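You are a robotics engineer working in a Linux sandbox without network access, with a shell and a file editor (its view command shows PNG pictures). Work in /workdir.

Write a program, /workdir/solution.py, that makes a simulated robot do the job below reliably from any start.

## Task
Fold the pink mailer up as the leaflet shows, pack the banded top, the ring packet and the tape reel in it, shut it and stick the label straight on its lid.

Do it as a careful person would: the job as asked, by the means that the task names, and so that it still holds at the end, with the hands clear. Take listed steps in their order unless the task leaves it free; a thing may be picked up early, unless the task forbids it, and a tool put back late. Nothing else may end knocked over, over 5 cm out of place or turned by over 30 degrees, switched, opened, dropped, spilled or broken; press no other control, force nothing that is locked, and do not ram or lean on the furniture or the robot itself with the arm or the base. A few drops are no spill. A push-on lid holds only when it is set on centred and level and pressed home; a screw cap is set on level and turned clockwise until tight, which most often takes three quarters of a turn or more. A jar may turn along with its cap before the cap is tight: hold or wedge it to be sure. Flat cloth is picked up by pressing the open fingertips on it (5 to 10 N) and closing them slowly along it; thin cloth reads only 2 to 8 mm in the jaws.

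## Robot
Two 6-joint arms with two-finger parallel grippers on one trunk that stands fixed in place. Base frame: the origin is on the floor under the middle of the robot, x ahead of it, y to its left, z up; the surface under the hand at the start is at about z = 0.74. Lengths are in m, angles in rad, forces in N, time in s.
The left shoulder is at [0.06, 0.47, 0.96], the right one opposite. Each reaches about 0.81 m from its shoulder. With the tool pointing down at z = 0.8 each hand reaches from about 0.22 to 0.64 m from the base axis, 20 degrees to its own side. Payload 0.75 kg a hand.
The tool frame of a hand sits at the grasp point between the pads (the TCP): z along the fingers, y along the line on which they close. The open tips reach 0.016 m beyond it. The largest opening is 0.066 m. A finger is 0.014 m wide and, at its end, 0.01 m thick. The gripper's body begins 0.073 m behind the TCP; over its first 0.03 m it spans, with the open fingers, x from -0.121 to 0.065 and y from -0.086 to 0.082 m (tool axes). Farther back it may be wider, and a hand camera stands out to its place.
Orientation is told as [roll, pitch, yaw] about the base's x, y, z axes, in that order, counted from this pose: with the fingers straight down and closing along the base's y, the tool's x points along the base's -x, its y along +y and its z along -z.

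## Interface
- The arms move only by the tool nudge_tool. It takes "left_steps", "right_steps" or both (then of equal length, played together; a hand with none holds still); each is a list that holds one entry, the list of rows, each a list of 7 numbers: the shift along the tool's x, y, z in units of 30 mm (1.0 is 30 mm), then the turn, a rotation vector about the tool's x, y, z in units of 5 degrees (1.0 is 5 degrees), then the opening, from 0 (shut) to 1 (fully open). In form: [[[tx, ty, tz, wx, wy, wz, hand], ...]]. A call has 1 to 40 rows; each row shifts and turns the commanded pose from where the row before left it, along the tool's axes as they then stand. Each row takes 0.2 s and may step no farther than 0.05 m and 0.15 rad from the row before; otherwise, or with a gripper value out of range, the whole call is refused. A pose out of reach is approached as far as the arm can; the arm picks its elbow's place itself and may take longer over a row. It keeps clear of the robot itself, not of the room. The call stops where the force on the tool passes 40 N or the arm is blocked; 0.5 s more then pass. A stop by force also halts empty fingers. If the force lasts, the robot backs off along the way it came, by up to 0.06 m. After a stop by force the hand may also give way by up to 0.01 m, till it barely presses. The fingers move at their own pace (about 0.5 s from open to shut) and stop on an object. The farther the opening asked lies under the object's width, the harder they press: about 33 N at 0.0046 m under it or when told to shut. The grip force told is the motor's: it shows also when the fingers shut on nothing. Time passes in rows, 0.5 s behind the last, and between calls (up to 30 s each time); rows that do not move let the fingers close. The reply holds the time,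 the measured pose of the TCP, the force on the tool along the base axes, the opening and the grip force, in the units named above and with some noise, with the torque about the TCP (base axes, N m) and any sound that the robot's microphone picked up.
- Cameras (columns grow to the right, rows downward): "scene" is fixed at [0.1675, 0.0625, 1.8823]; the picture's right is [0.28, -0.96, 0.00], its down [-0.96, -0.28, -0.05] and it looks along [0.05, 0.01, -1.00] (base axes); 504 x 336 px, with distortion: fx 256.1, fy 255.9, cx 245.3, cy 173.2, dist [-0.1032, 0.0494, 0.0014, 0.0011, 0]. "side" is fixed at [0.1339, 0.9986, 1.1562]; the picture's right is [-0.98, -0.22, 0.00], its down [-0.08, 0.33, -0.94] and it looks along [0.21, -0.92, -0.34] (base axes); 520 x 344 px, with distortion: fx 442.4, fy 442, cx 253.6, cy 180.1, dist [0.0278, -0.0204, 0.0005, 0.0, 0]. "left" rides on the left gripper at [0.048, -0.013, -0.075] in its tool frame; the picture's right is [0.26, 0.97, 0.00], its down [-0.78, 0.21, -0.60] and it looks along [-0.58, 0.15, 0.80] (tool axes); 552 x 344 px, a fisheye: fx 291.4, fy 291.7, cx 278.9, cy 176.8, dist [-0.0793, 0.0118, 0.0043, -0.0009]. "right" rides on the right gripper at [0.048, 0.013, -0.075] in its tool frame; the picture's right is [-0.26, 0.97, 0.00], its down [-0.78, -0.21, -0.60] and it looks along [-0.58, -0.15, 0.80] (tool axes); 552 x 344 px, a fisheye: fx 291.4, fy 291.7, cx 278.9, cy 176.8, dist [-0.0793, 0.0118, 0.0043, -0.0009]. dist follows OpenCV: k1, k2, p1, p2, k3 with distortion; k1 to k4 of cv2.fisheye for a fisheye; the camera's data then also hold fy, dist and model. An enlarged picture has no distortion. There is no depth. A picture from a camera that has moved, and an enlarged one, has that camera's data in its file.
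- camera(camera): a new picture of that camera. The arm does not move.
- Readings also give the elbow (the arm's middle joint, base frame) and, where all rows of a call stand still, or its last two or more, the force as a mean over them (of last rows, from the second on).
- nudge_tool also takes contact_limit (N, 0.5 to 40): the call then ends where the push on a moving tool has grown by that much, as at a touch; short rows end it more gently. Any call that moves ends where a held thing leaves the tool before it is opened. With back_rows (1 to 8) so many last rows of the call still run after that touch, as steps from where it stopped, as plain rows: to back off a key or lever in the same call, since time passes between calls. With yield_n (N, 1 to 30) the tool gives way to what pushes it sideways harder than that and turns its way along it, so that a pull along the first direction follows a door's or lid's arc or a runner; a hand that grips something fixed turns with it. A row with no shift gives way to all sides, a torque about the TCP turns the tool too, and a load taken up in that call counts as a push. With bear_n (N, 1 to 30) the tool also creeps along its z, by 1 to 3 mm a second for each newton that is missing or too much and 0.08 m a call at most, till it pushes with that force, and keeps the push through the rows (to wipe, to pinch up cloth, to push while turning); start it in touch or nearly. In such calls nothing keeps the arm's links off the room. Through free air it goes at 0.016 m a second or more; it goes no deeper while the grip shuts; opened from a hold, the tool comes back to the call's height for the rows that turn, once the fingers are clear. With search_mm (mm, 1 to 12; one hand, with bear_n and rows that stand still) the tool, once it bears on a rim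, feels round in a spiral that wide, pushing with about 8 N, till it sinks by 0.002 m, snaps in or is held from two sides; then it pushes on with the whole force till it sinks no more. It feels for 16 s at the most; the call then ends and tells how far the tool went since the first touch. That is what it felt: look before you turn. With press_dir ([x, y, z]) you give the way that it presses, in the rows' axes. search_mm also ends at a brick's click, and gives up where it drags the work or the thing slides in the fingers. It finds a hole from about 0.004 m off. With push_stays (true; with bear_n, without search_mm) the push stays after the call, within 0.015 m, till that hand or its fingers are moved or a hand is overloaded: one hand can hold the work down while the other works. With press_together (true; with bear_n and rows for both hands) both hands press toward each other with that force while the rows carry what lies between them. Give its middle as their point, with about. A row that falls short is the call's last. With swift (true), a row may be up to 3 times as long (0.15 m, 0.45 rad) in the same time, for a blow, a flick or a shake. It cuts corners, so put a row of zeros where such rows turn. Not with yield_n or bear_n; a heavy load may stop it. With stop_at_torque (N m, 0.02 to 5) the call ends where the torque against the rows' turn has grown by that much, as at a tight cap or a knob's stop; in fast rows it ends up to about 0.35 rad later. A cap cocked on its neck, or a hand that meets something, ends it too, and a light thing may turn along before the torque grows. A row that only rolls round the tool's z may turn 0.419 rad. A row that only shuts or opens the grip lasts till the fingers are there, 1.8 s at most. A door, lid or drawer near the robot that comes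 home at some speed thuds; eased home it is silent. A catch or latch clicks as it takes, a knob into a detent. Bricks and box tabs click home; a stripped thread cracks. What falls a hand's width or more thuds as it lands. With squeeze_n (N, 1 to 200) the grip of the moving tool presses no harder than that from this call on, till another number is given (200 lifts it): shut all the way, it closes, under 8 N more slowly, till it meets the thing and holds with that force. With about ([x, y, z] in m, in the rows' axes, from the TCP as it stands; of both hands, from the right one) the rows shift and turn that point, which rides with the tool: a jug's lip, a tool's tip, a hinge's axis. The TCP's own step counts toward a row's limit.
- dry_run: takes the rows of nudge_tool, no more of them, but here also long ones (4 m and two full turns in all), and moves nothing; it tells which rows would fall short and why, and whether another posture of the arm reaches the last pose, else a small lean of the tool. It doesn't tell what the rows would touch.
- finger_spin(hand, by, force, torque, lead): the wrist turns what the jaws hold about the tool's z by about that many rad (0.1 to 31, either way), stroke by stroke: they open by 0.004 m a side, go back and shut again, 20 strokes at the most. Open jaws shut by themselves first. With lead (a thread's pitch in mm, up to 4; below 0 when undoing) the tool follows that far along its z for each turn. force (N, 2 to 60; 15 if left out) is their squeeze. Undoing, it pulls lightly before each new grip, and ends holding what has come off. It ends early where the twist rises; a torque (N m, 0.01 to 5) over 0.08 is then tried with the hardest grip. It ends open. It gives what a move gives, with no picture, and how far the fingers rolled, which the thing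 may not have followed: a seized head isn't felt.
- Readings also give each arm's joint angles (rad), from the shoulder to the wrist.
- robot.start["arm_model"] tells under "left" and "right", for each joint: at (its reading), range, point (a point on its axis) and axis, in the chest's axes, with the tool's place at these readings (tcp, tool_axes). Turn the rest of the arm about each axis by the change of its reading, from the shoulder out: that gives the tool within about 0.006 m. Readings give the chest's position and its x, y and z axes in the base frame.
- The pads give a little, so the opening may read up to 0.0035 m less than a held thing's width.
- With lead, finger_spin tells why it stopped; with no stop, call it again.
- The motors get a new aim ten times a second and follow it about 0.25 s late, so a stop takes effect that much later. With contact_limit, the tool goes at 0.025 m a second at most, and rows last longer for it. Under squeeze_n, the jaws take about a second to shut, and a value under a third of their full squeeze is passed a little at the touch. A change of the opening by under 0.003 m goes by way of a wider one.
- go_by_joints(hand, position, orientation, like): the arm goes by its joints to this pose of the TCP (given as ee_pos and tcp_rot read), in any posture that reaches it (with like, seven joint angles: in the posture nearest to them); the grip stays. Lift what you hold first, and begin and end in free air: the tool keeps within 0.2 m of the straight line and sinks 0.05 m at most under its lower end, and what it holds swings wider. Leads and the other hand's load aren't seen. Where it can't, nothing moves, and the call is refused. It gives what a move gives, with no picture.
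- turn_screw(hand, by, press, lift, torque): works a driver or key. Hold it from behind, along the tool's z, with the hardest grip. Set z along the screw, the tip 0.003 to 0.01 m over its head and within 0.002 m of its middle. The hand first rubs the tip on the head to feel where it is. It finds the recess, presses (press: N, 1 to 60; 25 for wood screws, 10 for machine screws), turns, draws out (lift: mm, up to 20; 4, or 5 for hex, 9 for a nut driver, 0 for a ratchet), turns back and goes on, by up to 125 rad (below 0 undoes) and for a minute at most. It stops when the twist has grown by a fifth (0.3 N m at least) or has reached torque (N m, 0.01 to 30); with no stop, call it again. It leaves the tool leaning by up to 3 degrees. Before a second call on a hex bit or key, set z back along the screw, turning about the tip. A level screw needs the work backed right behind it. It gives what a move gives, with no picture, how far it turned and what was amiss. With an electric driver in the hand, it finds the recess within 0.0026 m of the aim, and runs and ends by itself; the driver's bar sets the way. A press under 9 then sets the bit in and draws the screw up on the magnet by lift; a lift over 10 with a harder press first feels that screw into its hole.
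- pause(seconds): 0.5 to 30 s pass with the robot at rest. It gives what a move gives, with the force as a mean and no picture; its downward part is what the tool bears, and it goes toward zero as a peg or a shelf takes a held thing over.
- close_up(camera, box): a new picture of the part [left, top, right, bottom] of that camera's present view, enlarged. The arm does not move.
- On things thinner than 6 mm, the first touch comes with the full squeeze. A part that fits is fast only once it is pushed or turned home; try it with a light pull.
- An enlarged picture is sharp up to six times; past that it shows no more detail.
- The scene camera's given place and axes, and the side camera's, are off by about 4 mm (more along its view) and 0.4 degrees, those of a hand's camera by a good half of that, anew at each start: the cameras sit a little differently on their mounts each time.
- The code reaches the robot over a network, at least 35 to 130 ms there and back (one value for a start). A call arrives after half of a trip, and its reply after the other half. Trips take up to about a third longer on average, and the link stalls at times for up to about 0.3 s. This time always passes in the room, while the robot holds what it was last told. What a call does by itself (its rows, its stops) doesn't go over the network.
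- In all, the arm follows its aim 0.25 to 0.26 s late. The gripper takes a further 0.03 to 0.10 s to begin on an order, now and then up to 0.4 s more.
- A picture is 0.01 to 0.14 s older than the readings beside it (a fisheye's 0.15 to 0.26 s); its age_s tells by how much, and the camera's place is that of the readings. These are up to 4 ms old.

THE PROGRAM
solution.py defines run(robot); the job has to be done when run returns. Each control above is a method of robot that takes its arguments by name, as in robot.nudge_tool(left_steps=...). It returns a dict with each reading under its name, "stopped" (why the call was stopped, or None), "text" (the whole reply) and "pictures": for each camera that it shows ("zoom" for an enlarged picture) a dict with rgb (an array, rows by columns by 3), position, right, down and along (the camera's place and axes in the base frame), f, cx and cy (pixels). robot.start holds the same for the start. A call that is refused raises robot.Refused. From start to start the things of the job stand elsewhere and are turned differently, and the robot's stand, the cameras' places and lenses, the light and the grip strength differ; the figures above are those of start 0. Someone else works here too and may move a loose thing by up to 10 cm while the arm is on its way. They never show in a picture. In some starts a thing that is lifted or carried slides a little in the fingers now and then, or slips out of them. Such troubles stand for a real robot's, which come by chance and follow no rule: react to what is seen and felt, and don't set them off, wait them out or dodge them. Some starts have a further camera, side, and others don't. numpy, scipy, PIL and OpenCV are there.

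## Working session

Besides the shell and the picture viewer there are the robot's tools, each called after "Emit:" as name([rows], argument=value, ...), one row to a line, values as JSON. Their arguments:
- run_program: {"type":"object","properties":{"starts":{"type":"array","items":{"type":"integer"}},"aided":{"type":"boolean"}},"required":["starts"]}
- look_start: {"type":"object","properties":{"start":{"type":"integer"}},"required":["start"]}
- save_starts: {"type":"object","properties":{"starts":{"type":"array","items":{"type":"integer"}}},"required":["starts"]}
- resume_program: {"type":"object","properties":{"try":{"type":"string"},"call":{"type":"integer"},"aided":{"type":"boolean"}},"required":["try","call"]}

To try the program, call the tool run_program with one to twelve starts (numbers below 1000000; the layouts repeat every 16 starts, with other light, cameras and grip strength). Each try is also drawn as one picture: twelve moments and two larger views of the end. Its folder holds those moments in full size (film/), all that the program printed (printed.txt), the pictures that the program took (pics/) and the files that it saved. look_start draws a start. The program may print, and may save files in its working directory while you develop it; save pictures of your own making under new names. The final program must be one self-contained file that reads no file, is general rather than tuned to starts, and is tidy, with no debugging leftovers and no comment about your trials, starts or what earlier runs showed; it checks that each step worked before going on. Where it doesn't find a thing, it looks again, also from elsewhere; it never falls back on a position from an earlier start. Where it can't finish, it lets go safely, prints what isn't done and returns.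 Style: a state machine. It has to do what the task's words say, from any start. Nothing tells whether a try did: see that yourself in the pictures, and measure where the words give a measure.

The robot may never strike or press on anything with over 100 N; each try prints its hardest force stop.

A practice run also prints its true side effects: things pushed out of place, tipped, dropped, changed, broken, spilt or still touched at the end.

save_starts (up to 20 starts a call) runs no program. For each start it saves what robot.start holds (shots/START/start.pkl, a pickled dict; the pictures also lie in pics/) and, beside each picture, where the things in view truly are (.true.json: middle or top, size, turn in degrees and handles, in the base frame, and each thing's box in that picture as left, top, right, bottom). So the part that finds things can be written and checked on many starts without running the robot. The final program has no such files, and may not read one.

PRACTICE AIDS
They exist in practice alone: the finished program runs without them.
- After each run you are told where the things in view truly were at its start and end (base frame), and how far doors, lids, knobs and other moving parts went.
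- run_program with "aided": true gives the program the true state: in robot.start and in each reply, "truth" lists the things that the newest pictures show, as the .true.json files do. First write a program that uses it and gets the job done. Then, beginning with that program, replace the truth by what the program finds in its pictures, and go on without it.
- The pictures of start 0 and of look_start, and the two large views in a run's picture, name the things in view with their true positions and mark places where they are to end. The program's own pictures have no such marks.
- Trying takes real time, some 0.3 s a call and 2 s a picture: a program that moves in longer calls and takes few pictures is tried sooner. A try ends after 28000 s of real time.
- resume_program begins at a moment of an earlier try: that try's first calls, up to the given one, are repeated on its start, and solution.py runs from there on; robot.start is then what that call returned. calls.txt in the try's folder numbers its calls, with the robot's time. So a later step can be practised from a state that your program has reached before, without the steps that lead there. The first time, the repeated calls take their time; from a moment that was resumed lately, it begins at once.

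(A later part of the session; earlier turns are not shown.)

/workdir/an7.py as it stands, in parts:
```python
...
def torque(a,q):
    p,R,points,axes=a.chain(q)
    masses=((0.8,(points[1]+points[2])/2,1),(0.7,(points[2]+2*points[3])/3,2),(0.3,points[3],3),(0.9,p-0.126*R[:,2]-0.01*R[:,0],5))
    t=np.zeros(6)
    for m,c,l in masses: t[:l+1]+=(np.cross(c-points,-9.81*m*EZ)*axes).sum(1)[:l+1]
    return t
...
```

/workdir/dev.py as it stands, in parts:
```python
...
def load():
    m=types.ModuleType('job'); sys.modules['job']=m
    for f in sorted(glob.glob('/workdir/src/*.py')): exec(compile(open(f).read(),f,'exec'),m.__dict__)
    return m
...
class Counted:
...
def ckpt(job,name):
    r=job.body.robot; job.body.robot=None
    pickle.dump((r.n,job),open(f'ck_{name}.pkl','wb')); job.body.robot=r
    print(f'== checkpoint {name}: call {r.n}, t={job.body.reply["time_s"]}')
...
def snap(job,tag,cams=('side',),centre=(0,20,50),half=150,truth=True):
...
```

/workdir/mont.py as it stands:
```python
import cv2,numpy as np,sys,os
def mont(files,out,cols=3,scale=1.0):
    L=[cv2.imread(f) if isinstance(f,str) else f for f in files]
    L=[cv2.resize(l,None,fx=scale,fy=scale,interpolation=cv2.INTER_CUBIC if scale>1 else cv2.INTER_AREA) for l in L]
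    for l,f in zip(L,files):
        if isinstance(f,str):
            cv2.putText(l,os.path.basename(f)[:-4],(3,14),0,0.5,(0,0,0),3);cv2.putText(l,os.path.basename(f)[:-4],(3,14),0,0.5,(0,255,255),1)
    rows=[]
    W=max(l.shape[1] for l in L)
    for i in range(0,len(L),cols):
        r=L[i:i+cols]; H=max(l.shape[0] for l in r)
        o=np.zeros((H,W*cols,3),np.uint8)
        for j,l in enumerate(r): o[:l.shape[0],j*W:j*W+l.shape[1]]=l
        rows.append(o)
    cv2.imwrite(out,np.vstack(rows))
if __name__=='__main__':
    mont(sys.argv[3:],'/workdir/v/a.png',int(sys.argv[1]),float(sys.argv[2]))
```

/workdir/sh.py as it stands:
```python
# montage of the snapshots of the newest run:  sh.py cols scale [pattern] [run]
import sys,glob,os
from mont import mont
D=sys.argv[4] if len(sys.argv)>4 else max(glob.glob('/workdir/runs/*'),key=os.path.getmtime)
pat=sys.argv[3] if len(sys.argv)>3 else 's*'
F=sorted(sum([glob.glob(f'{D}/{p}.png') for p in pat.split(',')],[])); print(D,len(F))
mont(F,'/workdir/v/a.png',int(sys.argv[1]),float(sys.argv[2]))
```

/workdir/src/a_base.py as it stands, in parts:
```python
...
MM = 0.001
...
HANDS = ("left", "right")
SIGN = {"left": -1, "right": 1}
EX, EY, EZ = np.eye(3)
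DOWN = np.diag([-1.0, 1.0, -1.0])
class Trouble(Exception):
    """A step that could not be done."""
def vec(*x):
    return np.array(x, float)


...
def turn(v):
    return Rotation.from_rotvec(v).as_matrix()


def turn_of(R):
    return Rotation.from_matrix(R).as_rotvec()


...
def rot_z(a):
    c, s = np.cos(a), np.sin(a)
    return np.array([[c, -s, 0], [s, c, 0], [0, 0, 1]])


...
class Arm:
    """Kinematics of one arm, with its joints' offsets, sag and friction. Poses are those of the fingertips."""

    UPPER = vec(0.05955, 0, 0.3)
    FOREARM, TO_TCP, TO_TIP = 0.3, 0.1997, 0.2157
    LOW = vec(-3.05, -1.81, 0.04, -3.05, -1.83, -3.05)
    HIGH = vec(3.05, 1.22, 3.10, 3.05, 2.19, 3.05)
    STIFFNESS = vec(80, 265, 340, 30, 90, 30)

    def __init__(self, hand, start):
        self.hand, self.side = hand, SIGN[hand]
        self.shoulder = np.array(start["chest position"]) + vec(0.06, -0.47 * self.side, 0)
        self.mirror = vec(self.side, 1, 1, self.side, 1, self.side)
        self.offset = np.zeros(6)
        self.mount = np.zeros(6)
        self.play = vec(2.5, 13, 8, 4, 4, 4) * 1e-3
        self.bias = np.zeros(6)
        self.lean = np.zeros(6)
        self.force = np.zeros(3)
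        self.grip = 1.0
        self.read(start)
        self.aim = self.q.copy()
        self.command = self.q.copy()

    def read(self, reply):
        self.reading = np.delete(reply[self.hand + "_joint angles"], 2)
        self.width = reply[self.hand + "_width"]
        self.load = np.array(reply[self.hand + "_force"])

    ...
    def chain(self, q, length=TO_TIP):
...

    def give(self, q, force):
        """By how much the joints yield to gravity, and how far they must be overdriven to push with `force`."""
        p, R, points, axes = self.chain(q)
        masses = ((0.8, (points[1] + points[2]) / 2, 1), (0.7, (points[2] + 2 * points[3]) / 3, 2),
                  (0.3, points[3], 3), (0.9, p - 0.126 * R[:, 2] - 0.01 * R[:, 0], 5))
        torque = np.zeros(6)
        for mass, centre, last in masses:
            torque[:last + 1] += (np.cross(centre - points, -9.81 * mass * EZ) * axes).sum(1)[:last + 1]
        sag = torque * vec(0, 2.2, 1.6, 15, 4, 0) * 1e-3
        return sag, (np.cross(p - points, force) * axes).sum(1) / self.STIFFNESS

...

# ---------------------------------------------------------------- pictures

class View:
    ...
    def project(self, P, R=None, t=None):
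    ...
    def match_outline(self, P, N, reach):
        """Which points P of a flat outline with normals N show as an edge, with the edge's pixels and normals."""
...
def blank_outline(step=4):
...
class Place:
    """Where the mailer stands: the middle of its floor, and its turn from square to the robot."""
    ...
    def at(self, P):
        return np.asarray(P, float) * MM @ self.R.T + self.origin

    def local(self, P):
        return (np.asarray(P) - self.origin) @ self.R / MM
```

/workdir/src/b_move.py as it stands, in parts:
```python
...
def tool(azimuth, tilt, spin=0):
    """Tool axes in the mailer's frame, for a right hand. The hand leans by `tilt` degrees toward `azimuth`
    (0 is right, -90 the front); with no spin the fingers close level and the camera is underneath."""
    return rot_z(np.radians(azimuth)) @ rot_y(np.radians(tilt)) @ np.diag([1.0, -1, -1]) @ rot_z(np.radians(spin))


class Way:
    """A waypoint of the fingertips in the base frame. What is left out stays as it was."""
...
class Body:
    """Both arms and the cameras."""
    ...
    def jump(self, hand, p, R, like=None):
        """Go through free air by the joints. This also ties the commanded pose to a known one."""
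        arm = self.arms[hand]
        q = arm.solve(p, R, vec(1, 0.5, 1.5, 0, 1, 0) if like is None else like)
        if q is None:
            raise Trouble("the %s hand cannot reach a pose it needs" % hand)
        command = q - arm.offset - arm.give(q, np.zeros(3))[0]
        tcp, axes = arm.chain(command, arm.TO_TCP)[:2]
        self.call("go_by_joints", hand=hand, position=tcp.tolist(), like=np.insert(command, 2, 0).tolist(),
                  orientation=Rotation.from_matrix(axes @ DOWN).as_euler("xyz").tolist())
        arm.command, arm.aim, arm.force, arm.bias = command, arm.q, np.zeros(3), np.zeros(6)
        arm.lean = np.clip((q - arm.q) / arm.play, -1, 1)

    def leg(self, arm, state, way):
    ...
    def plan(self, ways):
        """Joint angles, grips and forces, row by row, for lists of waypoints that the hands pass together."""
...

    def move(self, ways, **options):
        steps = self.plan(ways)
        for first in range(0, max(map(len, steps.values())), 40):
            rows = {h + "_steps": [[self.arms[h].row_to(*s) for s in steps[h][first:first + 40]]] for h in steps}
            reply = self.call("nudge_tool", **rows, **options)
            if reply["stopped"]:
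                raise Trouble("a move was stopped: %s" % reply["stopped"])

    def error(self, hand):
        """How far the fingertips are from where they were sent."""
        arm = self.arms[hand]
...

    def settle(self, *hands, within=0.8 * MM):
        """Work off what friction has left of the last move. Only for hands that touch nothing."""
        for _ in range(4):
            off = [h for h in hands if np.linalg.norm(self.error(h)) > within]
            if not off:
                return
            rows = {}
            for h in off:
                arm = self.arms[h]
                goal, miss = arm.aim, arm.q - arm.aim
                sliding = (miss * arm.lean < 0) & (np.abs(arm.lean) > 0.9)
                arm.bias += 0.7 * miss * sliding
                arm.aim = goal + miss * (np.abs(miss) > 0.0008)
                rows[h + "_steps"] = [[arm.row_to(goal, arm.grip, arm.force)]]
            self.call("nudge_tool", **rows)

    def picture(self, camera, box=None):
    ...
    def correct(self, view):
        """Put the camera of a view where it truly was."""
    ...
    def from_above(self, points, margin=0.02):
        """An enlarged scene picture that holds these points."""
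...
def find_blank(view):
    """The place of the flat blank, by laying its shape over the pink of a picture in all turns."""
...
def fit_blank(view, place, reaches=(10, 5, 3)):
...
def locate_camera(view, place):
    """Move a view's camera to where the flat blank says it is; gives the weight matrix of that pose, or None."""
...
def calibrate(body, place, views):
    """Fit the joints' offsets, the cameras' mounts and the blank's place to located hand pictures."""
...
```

View /workdir/v/a.png

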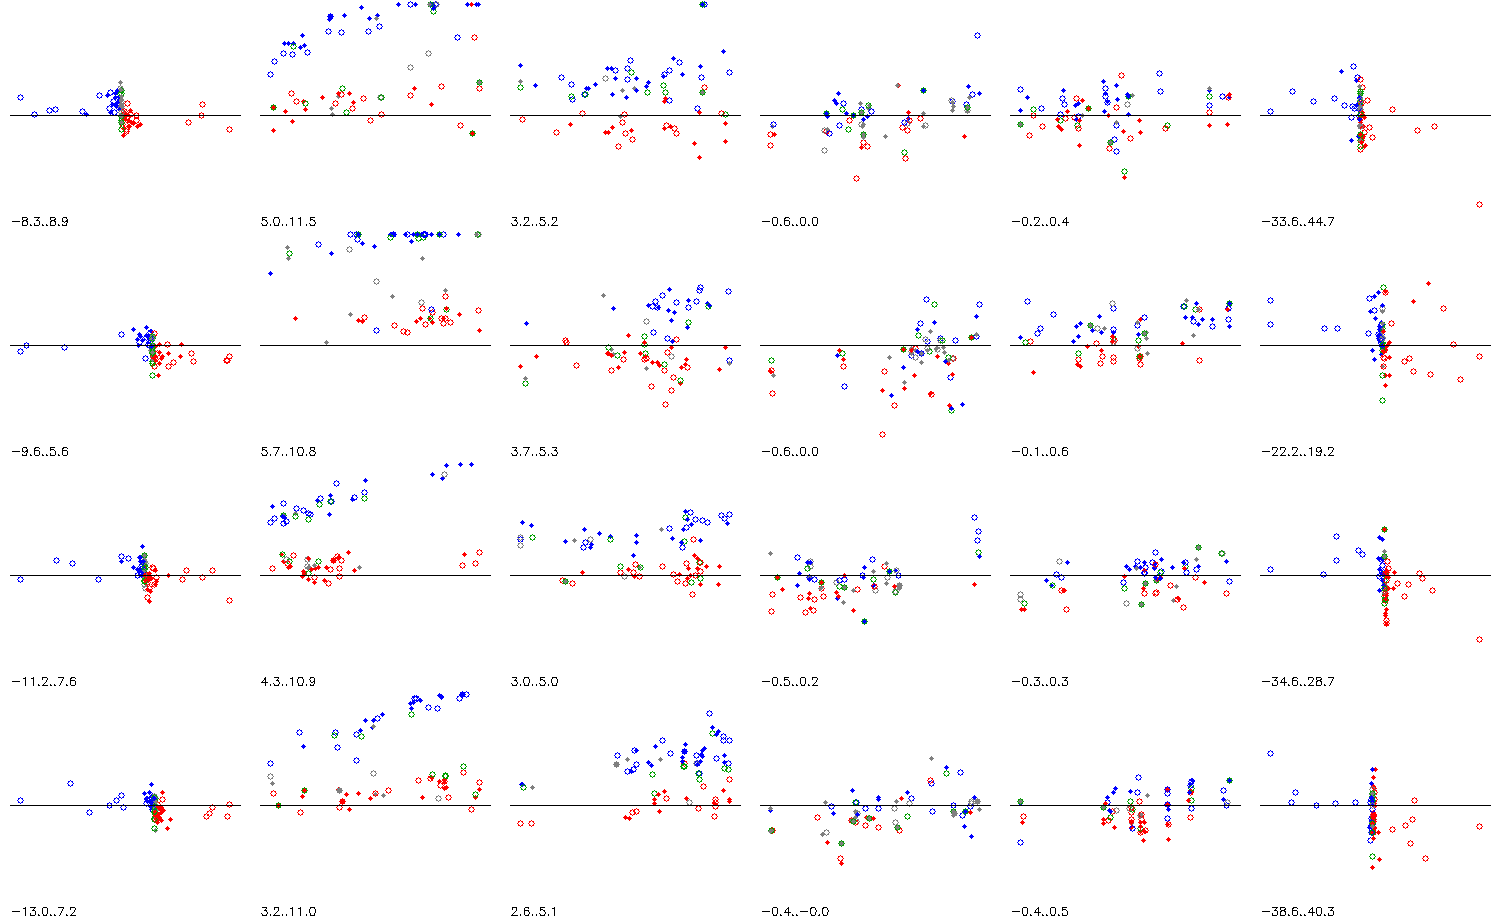

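```bash
cd /workdir && cat >> an7.py <<'E'
for k in range(0,36): print(k,kind[k][0],sp[k],'dC',np.round((C[k]-C[k-1])*1000).astype(int),'E',np.round(E[k]).astype(int),'q',np.round(Q[k],2))
E
python an7.py | tail -36
```

```text
0 j 0.0 dC [ 395 -382  814  -27 -690  333] E [-2  3 15 -4  3  1] q [ 0.64  0.22  1.94  0.39  0.81 -1.17]
1 m 0.1 dC [ 252  -68  231 -261 -325 1005] E [ -4  15  -2  11   8 -18] q [ 0.89  0.16  2.15  0.14  0.49 -0.18]
2 m 0.1 dC [  1 -15 -23  -5  24   6] E [-2 23 14 -4  4  4] q [ 0.9   0.15  2.14  0.12  0.51 -0.16]
3 m 0.04 dC [  6  42  -5  -1 -21   6] E [-1  4 11 -7  7  6] q [ 0.9   0.18  2.14  0.12  0.49 -0.15]
4 m 0.04 dC [ 19 -44 -51 -26  74  44] E [-1 25 13 -2  4  1] q [ 0.92  0.15  2.09  0.1   0.56 -0.11]
5 p 3.0 dC [0 0 0 0 0 0] E [-1 23 10 -2  5  3] q [ 0.92  0.15  2.08  0.1   0.56 -0.11]
6 m 0.02 dC [ 32  81 -51 -19 -16  46] E [  4   2  14 -11   8  12] q [ 0.96  0.21  2.04  0.07  0.55 -0.05]
7 m 0.1 dC [ -645   137  -154   475   317 -1505] E [ 2  5 12 -4 -2  1] q [ 0.31  0.35  1.88  0.55  0.86 -1.57]
8 m 0.04 dC [ 14 -53  62   9 -27  -5] E [ -3  30  -4 -10   4   4] q [ 0.32  0.32  1.93  0.55  0.84 -1.57]
9 m 0.02 dC [ 38 -52  75  12 -34  26] E [ -2  26  -4 -13   6   5] q [ 0.36  0.27  2.    0.56  0.8  -1.54]
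10 m 0.1 dC [ -4  15 -20  -4   8   0] E [ 2 10 11 -9 -2  5] q [ 0.36  0.27  2.    0.56  0.8  -1.54]
11 m 0.04 dC [-11 -16  -6 -10  13  -4] E [ 3 26 15  1 -7  2] q [ 0.35  0.27  2.    0.56  0.81 -1.55]
12 m 0.1 dC [ 364 -316   26 -561  350  784] E [ 0 24 14  0 -3  1] q [ 0.71 -0.05  2.02  0.    1.17 -0.76]
13 p 3.0 dC [0 0 0 0 0 0] E [ 2 23 13 -2 -2  1] q [ 0.71 -0.05  2.02 -0.    1.17 -0.76]
14 m 0.02 dC [-18  44 -15   0 -11 -22] E [ 7  5 14 -2  4 12] q [ 0.7  -0.03  2.   -0.    1.16 -0.78]
15 m 0.1 dC [ 40  21 -32   0  18  43] E [ 2  1 18 -3 -5  2] q [ 0.74 -0.01  1.98 -0.    1.17 -0.74]
16 m 0.04 dC [  4  15 -19   0   3   4] E [ 0  4 18 -3 -6  0] q [ 0.74  0.01  1.96 -0.    1.18 -0.74]
17 m 0.02 dC [-35  20 -25   0   5 -38] E [ 1 -2 20 -3 -6  7] q [ 0.7   0.02  1.93 -0.    1.18 -0.77]
18 m 0.1 dC [ -412    22   682  1492  -519 -1939] E [  7  -2  -6 -18 -13  17] q [ 0.3   0.04  2.59  1.48  0.65 -2.7 ]
19 m 0.04 dC [ 41   6 -25  26 -25  15] E [ -3   3   7 -20   1   9] q [ 0.33  0.06  2.58  1.5   0.64 -2.69]
20 m 0.02 dC [  4   7 -11  -5  -2   6] E [ -5   5   7 -13   1   3] q [ 0.33  0.06  2.57  1.5   0.64 -2.69]
21 p 3.0 dC [0 0 0 0 0 0] E [ -5   5   6 -13   1   3] q [ 0.33  0.06  2.57  1.5   0.64 -2.69]
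22 m 0.04 dC [-17 -38  -2 -33  15  22] E [ 2 19  6 -3 -6 -2] q [ 0.32  0.04  2.56  1.48  0.65 -2.68]
23 m 0.1 dC [-15 -26  31 -26   9  17] E [ 2 24 -6  0 -4 -8] q [ 0.3   0.02  2.58  1.45  0.66 -2.66]
24 m 0.1 dC [  353  -435   -63 -1187  -285  2016] E [-4 14 17  7  0 -7] q [ 0.65 -0.42  2.54  0.27  0.38 -0.65]
25 m 0.1 dC [ 0  4  3  2 -3 -2] E [-2  9 14 -2  1 -6] q [ 0.65 -0.42  2.54  0.27  0.38 -0.65]
26 m 0.1 dC [-10  37  11  27 -21 -31] E [ -1   4   1   8   5 -12] q [ 0.64 -0.39  2.54  0.3   0.36 -0.69]
27 m 0.04 dC [10 -3 13 -6 -8 13] E [ -8   7   2  16   2 -21] q [ 0.65 -0.39  2.56  0.3   0.35 -0.68]
28 m 0.04 dC [ 59  44 -35 -91 -34 126] E [ -8   0  16  12   8 -18] q [ 0.7  -0.36  2.53  0.21  0.32 -0.55]
29 p 3.0 dC [0 0 0 0 0 0] E [ -8   0  13  10   8 -17] q [ 0.7  -0.36  2.53  0.21  0.32 -0.55]
30 m 0.1 dC [   4  448 -334 -203  511  365] E [ 0 -1 17  1 -5 -8] q [ 0.72  0.09  2.2  -0.    0.82 -0.18]
31 m 0.1 dC [-1 -3  3  0 -1 -2] E [ 1  5 13  1 -3 -4] q [ 0.72  0.09  2.2  -0.    0.82 -0.18]
32 m 0.04 dC [0 0 0 0 0 0] E [ 1  5 13  1 -3 -4] q [ 0.72  0.09  2.2  -0.    0.82 -0.18]
33 m 0.1 dC [ 11 -57 -30   0  61   7] E [-4 19 18  1 -3 -7] q [ 0.72  0.05  2.18 -0.    0.88 -0.17]
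34 m 0.04 dC [ 26  40 -33  -1  19  27] E [-2  1 18 -2 -6 -1] q [ 0.75  0.07  2.14 -0.01  0.9  -0.14]
35 m 0.1 dC [ -153   729 -1146   143   375  -696] E [-1 -2 31 -8 -9  0] q [ 0.6   0.8   1.01  0.13  1.27 -0.83]
```

```bash
cd /workdir && cat > an8.py <<'E'
exec(open('an7.py').read().split('img=')[0])
for f in sorted(glob.glob('runs/019*/fric.pkl')):
    log,_=pickle.load(open(f,'rb'))
    for h in HANDS:
        a=Arm(h,st); L=[l for l in log if l[0]==h]
        C=np.array([l[4] for l in L]);Q=np.array([l[5] for l in L]);T=np.array([torque(a,q) for q in Q]); F=np.array([l[7] for l in L]); kind=np.array([l[1] for l in L])
        dQ=np.diff(Q,axis=0,prepend=Q[:1]); E=(Q-C)*1000
        tau=np.array([(np.cross(a.chain(q,a.TO_TCP)[0]-a.chain(q)[2],f_)*a.chain(q)[3]).sum(1) for q,f_ in zip(Q,F)])
        out=[]
        for j in range(3):
            m=np.abs(dQ[:,j])>0.008; s=np.sign(dQ[m,j])
            A=np.c_[np.ones(m.sum()),T[m,j],s,s*T[m,j],E[m,j]]; x=np.linalg.lstsq(A,tau[m,j],rcond=None)[0]
            out.append('%s rms %.2f'%(np.round(x,3),np.std(A@x-tau[m,j])))
        print(h,' | '.join(out))
        # cartesian residual after a nominal friction model
        S=np.zeros(6); R=[]
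        for k in range(len(L)):
            S=np.where(np.abs(dQ[k])>0.002,np.sign(dQ[k]),S)
            e=E[k]-(T[k]*[0,2.2,1.6,12,7,0]-S*(vec(2.5,2.5,2,3,3.5,3.3)+np.abs(T[k])*[0,1.3,1.3,0,0,0]))
            p0,R0=a.chain(Q[k]-e/1000,a.TO_TCP)[:2]; p1,R1=a.chain(Q[k],a.TO_TCP)[:2]
            R.append(np.r_[(p1-p0)*1000,turn_of(R1@R0.T)*1000])
        R=np.array(R); print('  cart mean',R.mean(0).round(1),'sd',R.std(0).round(1))
for k in range(20,50): print(k,kind[k][0],np.round(R[k],1),np.round(a.chain(C[k],a.TO_TCP)[0]*1000),np.round((a.chain(C[k],a.TO_TCP)[0]-a.chain(C[k-1],a.TO_TCP)[0])*1000))
E
python an8.py
```

```text
left [-0.02   0.    -0.103  0.    -0.015] rms 0.78 | [ 0.874 -0.069 -1.773  0.23   0.007] rms 0.85 | [ 2.381 -0.667  0.092 -0.412  0.056] rms 0.76
  cart mean [-0.  -1.2  1.  -2.3 -1.1 -1. ] sd [1.1 1.2 3.8 4.5 7.4 3.8]
right [-0.104 -0.    -0.182  0.    -0.028] rms 0.77 | [-1.116  0.094 -2.462  0.3    0.033] rms 0.86 | [-0.549  0.103  2.849 -1.056  0.021] rms 0.61
  cart mean [ 1.  -0.1 -0.5 -1.   0.6 -0.8] sd [1.1 1.3 3.8 3.8 7.2 3. ]
left [ 0.001 -0.    -0.024  0.     0.005] rms 0.46 | [-0.109 -0.06  -0.89   0.201  0.055] rms 0.60 | [ 0.33  -0.149  0.478 -0.44   0.052] rms 0.73
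  cart mean [ 0.  -0.2 -0.3  0.3 -1.2 -0.5] sd [0.9 1.  1.  3.7 3.2 3.5]
right [ 0.008  0.    -0.127  0.     0.012] rms 0.40 | [ 0.388  0.004 -1.335  0.193  0.009] rms 0.65 | [ 1.093 -0.41   0.902 -0.605  0.087] rms 0.72
  cart mean [ 0.2 -0.4 -0.1 -0.6 -1.5  1.6] sd [1.1 1.  1.9 4.2 4.9 3. ]
20 m [ 0.5 -0.4 -0.6 -1.6  3.6 -0.2] [ 305. -259.  853.] [ 2.  2. -0.]
21 p [ 0.9 -0.3 -0.4 -1.2  2.6 -0.2] [ 305. -259.  853.] [0. 0. 0.]
22 m [ 1.3  0.3  0.4  0.4 -2.1  1. ] [ 308. -261.  865.] [ 3. -2. 11.]
23 m [ 1.   0.7 -0.6  1.  -0.5  4.4] [ 299. -268.  864.] [-10.  -7.  -0.]
24 m [ 1.   0.3  0.6  4.7 -4.4 -2.5] [ 297. -264.  955.] [-2.  4. 90.]
25 m [  1.4   0.6   2.5   2.6 -13.1   3.5] [ 297. -264.  953.] [-0. -0. -2.]
26 m [  4.3   2.9   4.9   9.8 -11.5   1.7] [ 298. -266.  940.] [  1.  -2. -13.]
27 m [ 0.6 -0.6 -2.1  2.4  5.1 -4. ] [ 294. -266.  937.] [-4. -0. -3.]
28 m [ 0.6 -0.9  0.1 -0.2 -0.6  0.8] [ 298. -249.  939.] [ 4. 17.  2.]
29 p [ 1.4 -0.3  1.2  1.  -3.5  1.2] [ 298. -249.  939.] [0. 0. 0.]
30 m [-0.8  0.   0.3  0.2 -2.5  8.6] [ 304. -258.  859.] [  7.  -9. -79.]
31 m [-0.7  0.4 -0.7 -2.3  0.4  5.4] [ 304. -259.  860.] [-0. -1.  0.]
32 m [-0.7  0.4 -0.7 -2.3  0.4  5.4] [ 304. -259.  860.] [0. 0. 0.]
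33 m [-0.5 -1.5 -0.1 -1.6 -0.2  2.5] [ 305. -253.  885.] [ 1.  5. 25.]
34 m [-0.4 -0.9 -0.6 -2.5 -2.6  0.9] [ 303. -243.  880.] [-2. 10. -5.]
35 m [ 0.1 -3.1  0.5 -2.7 -2.9 -0.4] [ 514. -128.  867.] [210. 116. -13.]
36 m [-0.4 -0.9 -0.2 -1.5 -2.6  1.9] [ 523. -132.  871.] [10. -4.  4.]
37 p [-0.2 -0.7 -0.2 -1.5 -2.6  2.1] [ 523. -132.  871.] [0. 0. 0.]
38 m [-0.3 -0.4 -0.7  4.8  3.   2.1] [ 524. -119.  883.] [ 1. 12. 12.]
39 m [ 0.2 -0.4  1.5 -0.8 -0.1  2.5] [ 515. -150.  916.] [ -8. -31.  33.]
40 m [ 0.  -1.   0.2  1.4  4.   3.1] [ 530. -131.  885.] [ 14.  19. -31.]
41 m [ 0.4 -1.5 -0.  -0.6 -2.2  0.9] [ 496. -262.  871.] [ -34. -131.  -13.]
42 m [ 0.6 -0.2 -0.4  1.5 -0.4  1. ] [ 479. -260.  871.] [-18.   2.  -1.]
43 m [ 0.8 -0.7 -1.1  1.6 -2.2 -0.1] [ 460. -250.  870.] [-18.   9.  -1.]
44 m [ 0.8 -0.9 -0.7  1.5 -3.1 -0.9] [ 456. -247.  871.] [-4.  3.  1.]
45 p [ 0.7 -1.  -0.3  2.  -5.  -1.3] [ 456. -247.  871.] [0. 0. 0.]
46 m [-0.2 -1.4 -2.1 -2.9  2.9 -0.4] [ 479. -263.  888.] [ 23. -15.  17.]
47 m [ 0.6 -0.2 -0.2 -1.2 -2.   4.2] [ 360. -193.  867.] [-119.   70.  -21.]
48 m [  2.    0.4   9.2  17.1 -21.1   1.4] [ 354. -161.  880.] [-6. 32. 13.]
49 m [ 0.1 -1.4 -1.8 -1.1  1.5  1. ] [ 325. -179.  901.] [-29. -18.  21.]
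```

```bash
cd /workdir && python - <<'E'
s=open('src/a_base.py').read()
s=s.replace("""        self.play = vec(2.5, 13, 8, 4, 4, 4) * 1e-3
        self.bias = np.zeros(6)
        self.lean = np.zeros(6)
""","""        self.lag = np.array([[0, 3.7, 3.3, 12, 7, 0], [0, 0.7, -0.2, 12, 7, 0]]) * 1e-3
        self.lag_samples = np.ones((2, 6))
        self.bias = np.zeros(6)
        self.lean = np.zeros(6)
        self.travel = np.zeros(6)
""")
s=s.replace("""    STIFFNESS = vec(80, 265, 340, 30, 90, 30)
""","""    STIFFNESS = vec(80, 265, 340, 30, 90, 30)
    PLAY = vec(2.5, 0, 0, 3, 3.5, 3.3) * 1e-3
""")
a=s.index("    def give(self, q, force):"); b=s.index("# ---------------------------------------------------------------- pictures")
s=s[:a]+'''    def weight(self, q):
        """The torques that gravity puts on the joints."""
        p, R, points, axes = self.chain(q)
        masses = ((0.8, (points[1] + points[2]) / 2, 1), (0.7, (points[2] + 2 * points[3]) / 3, 2),
                  (0.3, points[3], 3), (0.9, p - 0.126 * R[:, 2] - 0.01 * R[:, 0], 5))
        torque = np.zeros(6)
        for mass, centre, last in masses:
            torque[:last + 1] += (np.cross(centre - points, -9.81 * mass * EZ) * axes).sum(1)[:last + 1]
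        return torque

    def trail(self, q, lean):
        """How far the joints rest from their command, having last moved in the directions `lean`."""
        return self.weight(q) * (self.lag[0] * (1 - lean) + self.lag[1] * (1 + lean)) / 2 - self.PLAY * lean

    def learn(self):
        """Refine the shoulder's and the elbow's friction from a move that has just ended in free air."""
        for j in (1, 2):
            if abs(self.travel[j]) > 0.015:
                k = int(self.travel[j] > 0)
                self.lag_samples[k, j] += 1
                seen = (self.reading[j] - self.command[j]) / self.weight(self.q)[j]
                self.lag[k, j] += (seen - self.lag[k, j]) / min(self.lag_samples[k, j], 8)

    def row_to(self, q, grip, force):
        """The row that brings the joints to q and pushes with `force`, with sag and friction allowed for."""
        step = q - self.aim
        self.lean = np.clip(self.lean + step / 0.002, -1, 1)
        self.travel = np.where(self.travel * step < 0, 0, self.travel) + step
        p, _, points, axes = self.chain(q)
        push = (np.cross(p - points, force) * axes).sum(1) / self.STIFFNESS
        command = q - self.offset - self.trail(q, self.lean) - self.bias + push
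        p0, R0 = self.chain(self.command, self.TO_TCP)[:2]
        p1, R1 = self.chain(command, self.TO_TCP)[:2]
        self.aim, self.command, self.grip, self.force = q, command, grip, force
        return [*(R0.T @ (p1 - p0) / 0.03), *(np.degrees(turn_of(R0.T @ R1)) / 5), float(grip)]


'''+s[b:]
open('src/a_base.py','w').write(s)
s=open('src/b_move.py').read()
s=s.replace("command = q - arm.offset - arm.give(q, np.zeros(3))[0]","command = q - arm.offset - arm.trail(q, 0)")
s=s.replace("""        arm.command, arm.aim, arm.force, arm.bias = command, arm.q, np.zeros(3), np.zeros(6)
        arm.lean = np.clip((q - arm.q) / arm.play, -1, 1)
""","""        arm.command, arm.aim, arm.force, arm.bias, arm.travel = command, arm.q, np.zeros(3), np.zeros(6), np.zeros(6)
        arm.lean = np.clip((q - arm.q) / (arm.trail(q, 0) - arm.trail(q, 1)), -1, 1)
""")
s=s.replace("""    def move(self, ways, **options):
        steps = self.plan(ways)
""","""    def move(self, ways, free=False, **options):
        \"\"\"Pass the waypoints. `free` says that the hands end touching nothing.\"\"\"
        steps = self.plan(ways)
        for h in steps:
            self.arms[h].travel = np.zeros(6)
            if free:
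                self.arms[h].bias = np.zeros(6)
""")
s=s.replace("""                raise Trouble("a move was stopped: %s" % reply["stopped"])
""","""                raise Trouble("a move was stopped: %s" % reply["stopped"])
        for h in steps if free else ():
            self.arms[h].learn()
""")
s=s.replace("within=0.8 * MM","within=1.5 * MM").replace("for _ in range(4):\n            off","for _ in range(3):\n            off").replace("arm.bias += 0.7 * miss * sliding","arm.bias += 0.5 * miss * sliding")
open('src/b_move.py','w').write(s)
E
cat > src/c_job.py <<'E'


# ---------------------------------------------------------------- the job

def other(hand):
    return "left" if hand == "right" else "right"


class Job:
    def __init__(self, robot):
        self.body = Body(robot)
        self.arms = self.body.arms
        self.place = None
        self.anchor = None

    # -- poses in the mailer's frame, written for the right hand; the left hand's are their mirror images

    def way(self, hand, p=None, R=None, force=None, place=None, **rest):
        place = place or self.place
        mirror = np.diag([SIGN[hand], 1.0, 1.0])
        return Way(None if p is None else place.at(mirror @ p),
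                   None if R is None else place.R @ mirror @ R @ np.diag([1.0, SIGN[hand], 1.0]),
                   force=None if force is None else place.R @ mirror @ force, **rest)

    def tip(self, hand):
        return self.place.local(self.arms[hand].pose()[0]) * [SIGN[hand], 1, 1]

    def go(self, hand, *ways, free=False, **options):
        self.body.move({hand: [self.way(hand, **w) for w in ways]}, free, **options)

    def fly(self, hand, p, R, like=None):
        way = self.way(hand, p, R)
        self.body.jump(hand, way.p, way.R, like)

    def park(self, hand):
        self.body.jump(hand, vec(0.30, -0.42 * SIGN[hand], 1.03), DOWN)

    # -- finding and calibrating

    def limber(self):
        """Move both hands up, down, out and in through free air, to learn their joints' friction."""
        def pose(hand, x, y, z):
            return [Way(vec(x, -y * SIGN[hand], z), DOWN, speed=0.1)]

        for point in ((0.36, 0.26, 0.93), (0.36, 0.26, 0.96), (0.40, 0.21, 0.96), (0.40, 0.21, 0.92), (0.36, 0.26, 0.94),
                      (0.39, 0.22, 0.92), (0.39, 0.22, 0.96), (0.35, 0.27, 0.96), (0.35, 0.27, 0.92), (0.30, 0.42, 1.03)):
            self.body.move({hand: pose(hand, *point) for hand in HANDS}, free=True)

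    def survey(self):
        body = self.body
        for hand in HANDS:
            self.park(hand)
        self.limber()
        rough = find_blank(body.picture("scene"))
        if rough is None:
            raise Trouble("the flat mailer was not found")
        above = body.from_above(rough.at(blank_outline()[0]))
        self.place = fit_blank(above, rough)
        views = []
        square = Place(self.place.x[0], self.place.x[1], 0)
        for hand in HANDS:
            for k, (u, v, w, azimuth, tilt, spin) in enumerate((
                    (80, -10, 150, -60, 20, 30), (40, 60, 110, -80, 35, 0), (50, -30, 80, -10, 40, 20), (90, 40, 100, 20, 30, 80),
                    (110, 0, 140, -30, 10, -30), (70, -20, 90, -70, 30, -70), (30, 30, 130, -30, 35, -20))):
                way = self.way(hand, vec(u, v, w), tool(azimuth, tilt, spin), place=square, speed=0.12)
                try:
                    if k == 0:
                        body.jump(hand, way.p, way.R)
                    body.move({hand: [way, Way(rows=2)]}, free=True)
                except Trouble as e:
                    print(hand, k, e)
                    continue
                view = body.picture(hand)
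                weight = locate_camera(view, self.place)
                if weight is not None:
                    views.append((view, weight))
            self.park(hand)
        self.place, rms = calibrate(body, self.place, views)
        print("calibrated", len(views), round(rms, 2), self.place.x, [np.round(a.lag[:, 1:3].ravel() * 1000, 1) for a in self.arms.values()])
        P, N = blank_outline()
        P, N = self.place.at(P), N @ self.place.R.T
        for reach in (14, 6, 3):
            seen, edge, normal = above.match_outline(P, N, reach)
            fit = least_squares(lambda x: np.r_[((above.project(P[seen], turn(x[:3]) @ above.told[0], above.told[1] + x[3:]) - edge) * normal).sum(1), x / 0.005],
                                body.scene_error, loss="soft_l1", f_scale=0.5, x_scale=0.01)
            body.scene_error = fit.x
            body.correct(above)
        body.scene.camera = "scene"
        body.correct(body.scene)

    # -- holding the card down

    def pin(self, hand, p, R, grip, force):
        """Stand the fingertips on the flat card."""
        self.fly(hand, p + [0, 0, 90], R)
        self.go(hand, dict(p=p + [0, 0, 10], R=R, grip=grip), free=True)
        self.body.settle(hand)
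        self.go(hand, dict(p=p, speed=0.02), dict(force=vec(0, 0, -force)))
        self.anchor = (hand, self.place, *self.arms[hand].pose())

    def follow(self):
        """The card has gone where the hand that pins it has."""
        hand, place, p0, R0 = self.anchor
        p1, R1 = self.arms[hand].pose()
        yaw = turn_of(R1 @ R0.T)[2]
        self.place = Place(*(p1 + rot_z(yaw) @ (place.origin - p0))[:2], place.x[2] + yaw)

    def carried(self, goal):
        """The pose of the pinning hand that has the card at `goal`."""
        _, place, p0, R0 = self.anchor
        return goal.at(place.local(p0)), goal.R @ place.R.T @ R0

    def slide(self, goal, force=5):
        hand, aim = self.anchor[0], goal.x
        self.go(hand, dict(force=vec(0, 0, -force)))
        for attempt in range(4):
            stops = np.linspace(self.place.x, aim, 5)[1:] if attempt == 0 else [aim]
            self.body.move({hand: [Way(*self.carried(Place(*x)), speed=0.05) for x in stops]})
            self.follow()
            miss = goal.x - self.place.x
            print("  slide", np.round(miss * [1000, 1000, 57.3], 1))
            if np.abs(miss / [0.004, 0.004, 0.02]).max() < 1:
                break
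            aim = aim + miss
        self.body.move({hand: [Way(*self.carried(self.place))]})
        self.follow()

    def unpin(self):
        hand = self.anchor[0]
        self.follow()
        self.body.move({hand: [Way(*self.carried(self.place), force=np.zeros(3))]})
        self.go(hand, dict(p=self.tip(hand) + [0, 0, 25], speed=0.04), dict(p=self.tip(hand) + [0, 0, 90]), free=True)
        self.anchor = None

    def relook(self):
        place = fit_blank(self.body.from_above(self.place.at(blank_outline()[0])), self.place, (20, 10, 5, 3))
        print("  relook", np.round((place.x - self.place.x) * [1000, 1000, 57.3], 1))
        self.place = place
        if self.anchor:
            self.anchor = (self.anchor[0], place, *self.arms[self.anchor[0]].pose())

    def catch(self, hand, edge, outward, R, reach):
        """Stand a finger on the table just outside an edge, and slide the card against it."""
        p = edge + outward * (reach + 4)
        self.go(hand, dict(p=p + [0, 0, 9], R=R, grip=0), free=True)
        self.body.settle(hand)
        self.go(hand, dict(p=p - [0, 0, 1], speed=0.02), dict(force=vec(0, 0, -5)))
        stand = self.arms[hand].pose()[0]
        gap = (self.tip(hand) - edge) @ outward - reach
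        toward = self.place.R @ (outward * [SIGN[hand], 1, 1])
        holder = self.anchor[0]
        p, axes = self.carried(self.place)
        self.body.move({holder: [Way(p + toward * (gap + 2) * MM, axes, force=self.arms[holder].force + 5 * toward, speed=0.02)]})
        self.follow()
        print("  catch: gap", round(gap, 1), "now", round((self.tip(hand) - edge) @ outward - reach, 1), self.tip(hand))
        return self.tip(hand)
E
cat > solution.py <<'E'
import sys; sys.path.insert(0,'/workdir')
from dev import *
def run(robot):
    job=Job(Counted(robot)); job.survey(); ckpt(job,'cal')
    b=job.body; h='right'; l='left'
    job.pin(l,vec(40,20,2),tool(-90,0,0),1,5)
    job.slide(Place(0.31,0.02,0)); job.unpin(); job.park(l); job.relook()
    job.pin(l,vec(200,0,3),tool(0,8,180),0.8,12); job.relook()
    ckpt(job,'pinned')
    snap(job,'pinned',('side','scene'),(0,50,50),220)
E
```

```text
(no output)
```

Emit:
run_program(starts=[5], aided=true)

```text
start 5: the program ran to its end; ended at 80 s after 63 calls; force stops 0; side effects: order box left inner is still touched; picture: runs/020_start5/film.png
truly, at the start (base frame, m): pink mailer middle [0.334, 0.048, 0.741], turned -101.0 degrees; banded top middle [0.447, 0.372, 0.757], turned -83.0 degrees; pink mailer inside top [0.338, 0.047, 0.743], turned -101.0 degrees; ring packet middle [0.372, 0.389, 0.757], turned -95.0 degrees; tape reel middle [0.304, 0.341, 0.757], turned -87.0 degrees; label middle [0.325, -0.325, 0.815], turned -90.0 degrees; small green board middle [0.378, 0.369, 0.744], turned -87.0 degrees; pink mailer left inner wall middle [0.373, 0.243, 0.741], turned to 0.0 degrees (shut 90.0, open 0.0); pink mailer left wall top middle [0.365, 0.205, 0.741], turned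 to 0.0 degrees (shut 90.0, open 0.0); pink mailer right outer wall middle [0.31, -0.07, 0.741], turned to -0.0 degrees (shut 90.0, open 0.0); pink mailer right front ear middle [0.232, -0.035, 0.741], turned to -0.0 degrees (shut 90.0, open 0.0); pink mailer right wall top middle [0.302, -0.109, 0.741], turned to 0.0 degrees (shut 90.0, open 0.0); pink mailer front wall middle [0.25, 0.065, 0.741], turned to -0.0 degrees (shut 90.0, open 0.0); pink mailer left outer wall middle [0.357, 0.166, 0.741], turned to -0.0 degrees (shut 90.0, open 0.0); pink mailer right back ear middle [0.396, -0.068, 0.741], turned to 0.0 degrees (shut 90.0, open 0.0); pink mailer right inner wall middle [0.295, -0.147, 0.741], turned to 0.0 degrees (shut 90.0, open 0.0)
truly, at the end (base frame, m): pink mailer middle [0.315, 0.035, 0.742], turned -99.0 degrees; banded top middle [0.447, 0.372, 0.757], turned -83.0 degrees; pink mailer inside top [0.319, 0.034, 0.743], turned -99.0 degrees; ring packet middle [0.372, 0.389, 0.757], turned -95.0 degrees; tape reel middle [0.304, 0.341, 0.757], turned -87.0 degrees; label middle [0.325, -0.325, 0.815], turned -90.0 degrees; pink mailer left inner wall middle [0.347, 0.231, 0.741], turned to 0.1 degrees (shut 90.0, open 0.0); pink mailer left wall top middle [0.34, 0.193, 0.741], turned to -0.1 degrees (shut 90.0, open 0.0); pink mailer left outer wall middle [0.334, 0.153, 0.741], turned to -0.0 degrees (shut 90.0, open 0.0); pink mailer left front ear middle [0.248, 0.148, 0.742], turned to 0.0 degrees (shut 90.0, open 0.0); pink mailer left back ear middle [0.414, 0.122, 0.742], turned to 0.0 degrees (shut 90.0, open 0.0); small green board middle [0.378, 0.369, 0.744], turned -87.0 degrees; pink mailer left lid wing middle [0.497, 0.105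, 0.742], turned to 0.0 degrees (shut 90.0, open 0.0); pink mailer front wall middle [0.231, 0.048, 0.742], turned to 0.0 degrees (shut 90.0, open 0.0); pink mailer back wall middle [0.4, 0.021, 0.742], turned to -0.0 degrees (shut 90.0, open 0.0); pink mailer lid middle [0.482, 0.008, 0.742], turned to 0.0 degrees (shut 90.0, open 0.0)
truly, parts that move: pink mailer left inner wall turns from 90 (shut) to 0 (open) degrees: 0 at the start, 0 to 0.1 on the way, 0.1 at the end; pink mailer left wall top turns from 90 (shut) to 0 (open) degrees: 0 at the start, -0.1 to 0 on the way, -0.1 at the end; pink mailer right outer wall turns from 90 (shut) to 0 (open) degrees: -0 at the start, -0 to -0 on the way, 0 at the end; pink mailer right front ear turns from 90 (shut) to 0 (open) degrees: -0 at the start, -0 to -0 on the way, 0 at the end; pink mailer right wall top turns from 90 (shut) to 0 (open) degrees: 0 at the start, 0 to 0 on the way, 0 at the end; pink mailer front wall turns from 90 (shut) to 0 (open) degrees: -0 at the start, -0 to -0 on the way, 0 at the end; pink mailer left outer wall turns from 90 (shut) to 0 (open) degrees: -0 at the start, -0 to -0 on the way, -0 at the end; pink mailer right back ear turns from 90 (shut) to 0 (open) degrees: 0 at the start, 0 to 0 on the way, 0 at the end
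left 2 the left hand cannot follow its path at waypoint 0
right 2 the right hand cannot follow its path at waypoint 0
calibrated 12 0.84 [ 0.34   0.042 -0.208] [array([3.8, 3.8, 0.3, 0.1]), array([ 3.5,  3.7,  0.1, -0.1])]
== checkpoint cal: call 42, t=55.6
  slide [-6.2 -4.  -0.6]
  slide [6.9 3.6 0.5]
  slide [-0.9 -0.8  0.5]
  relook [10.   8.9 -9.1]
  relook [ 0.3 -0.6 -0. ]
== checkpoint pinned: call 60, t=79.4
[63] 01 pinned: L[-201 1 4] e[0 1 1] F[-2 -4 23] w53  | box [-5 -7  2] yaw 0.7 tilt 0
```

```bash
cd /workdir && python sh.py 2 1
```

```text
/workdir/runs/020_start5 2
```

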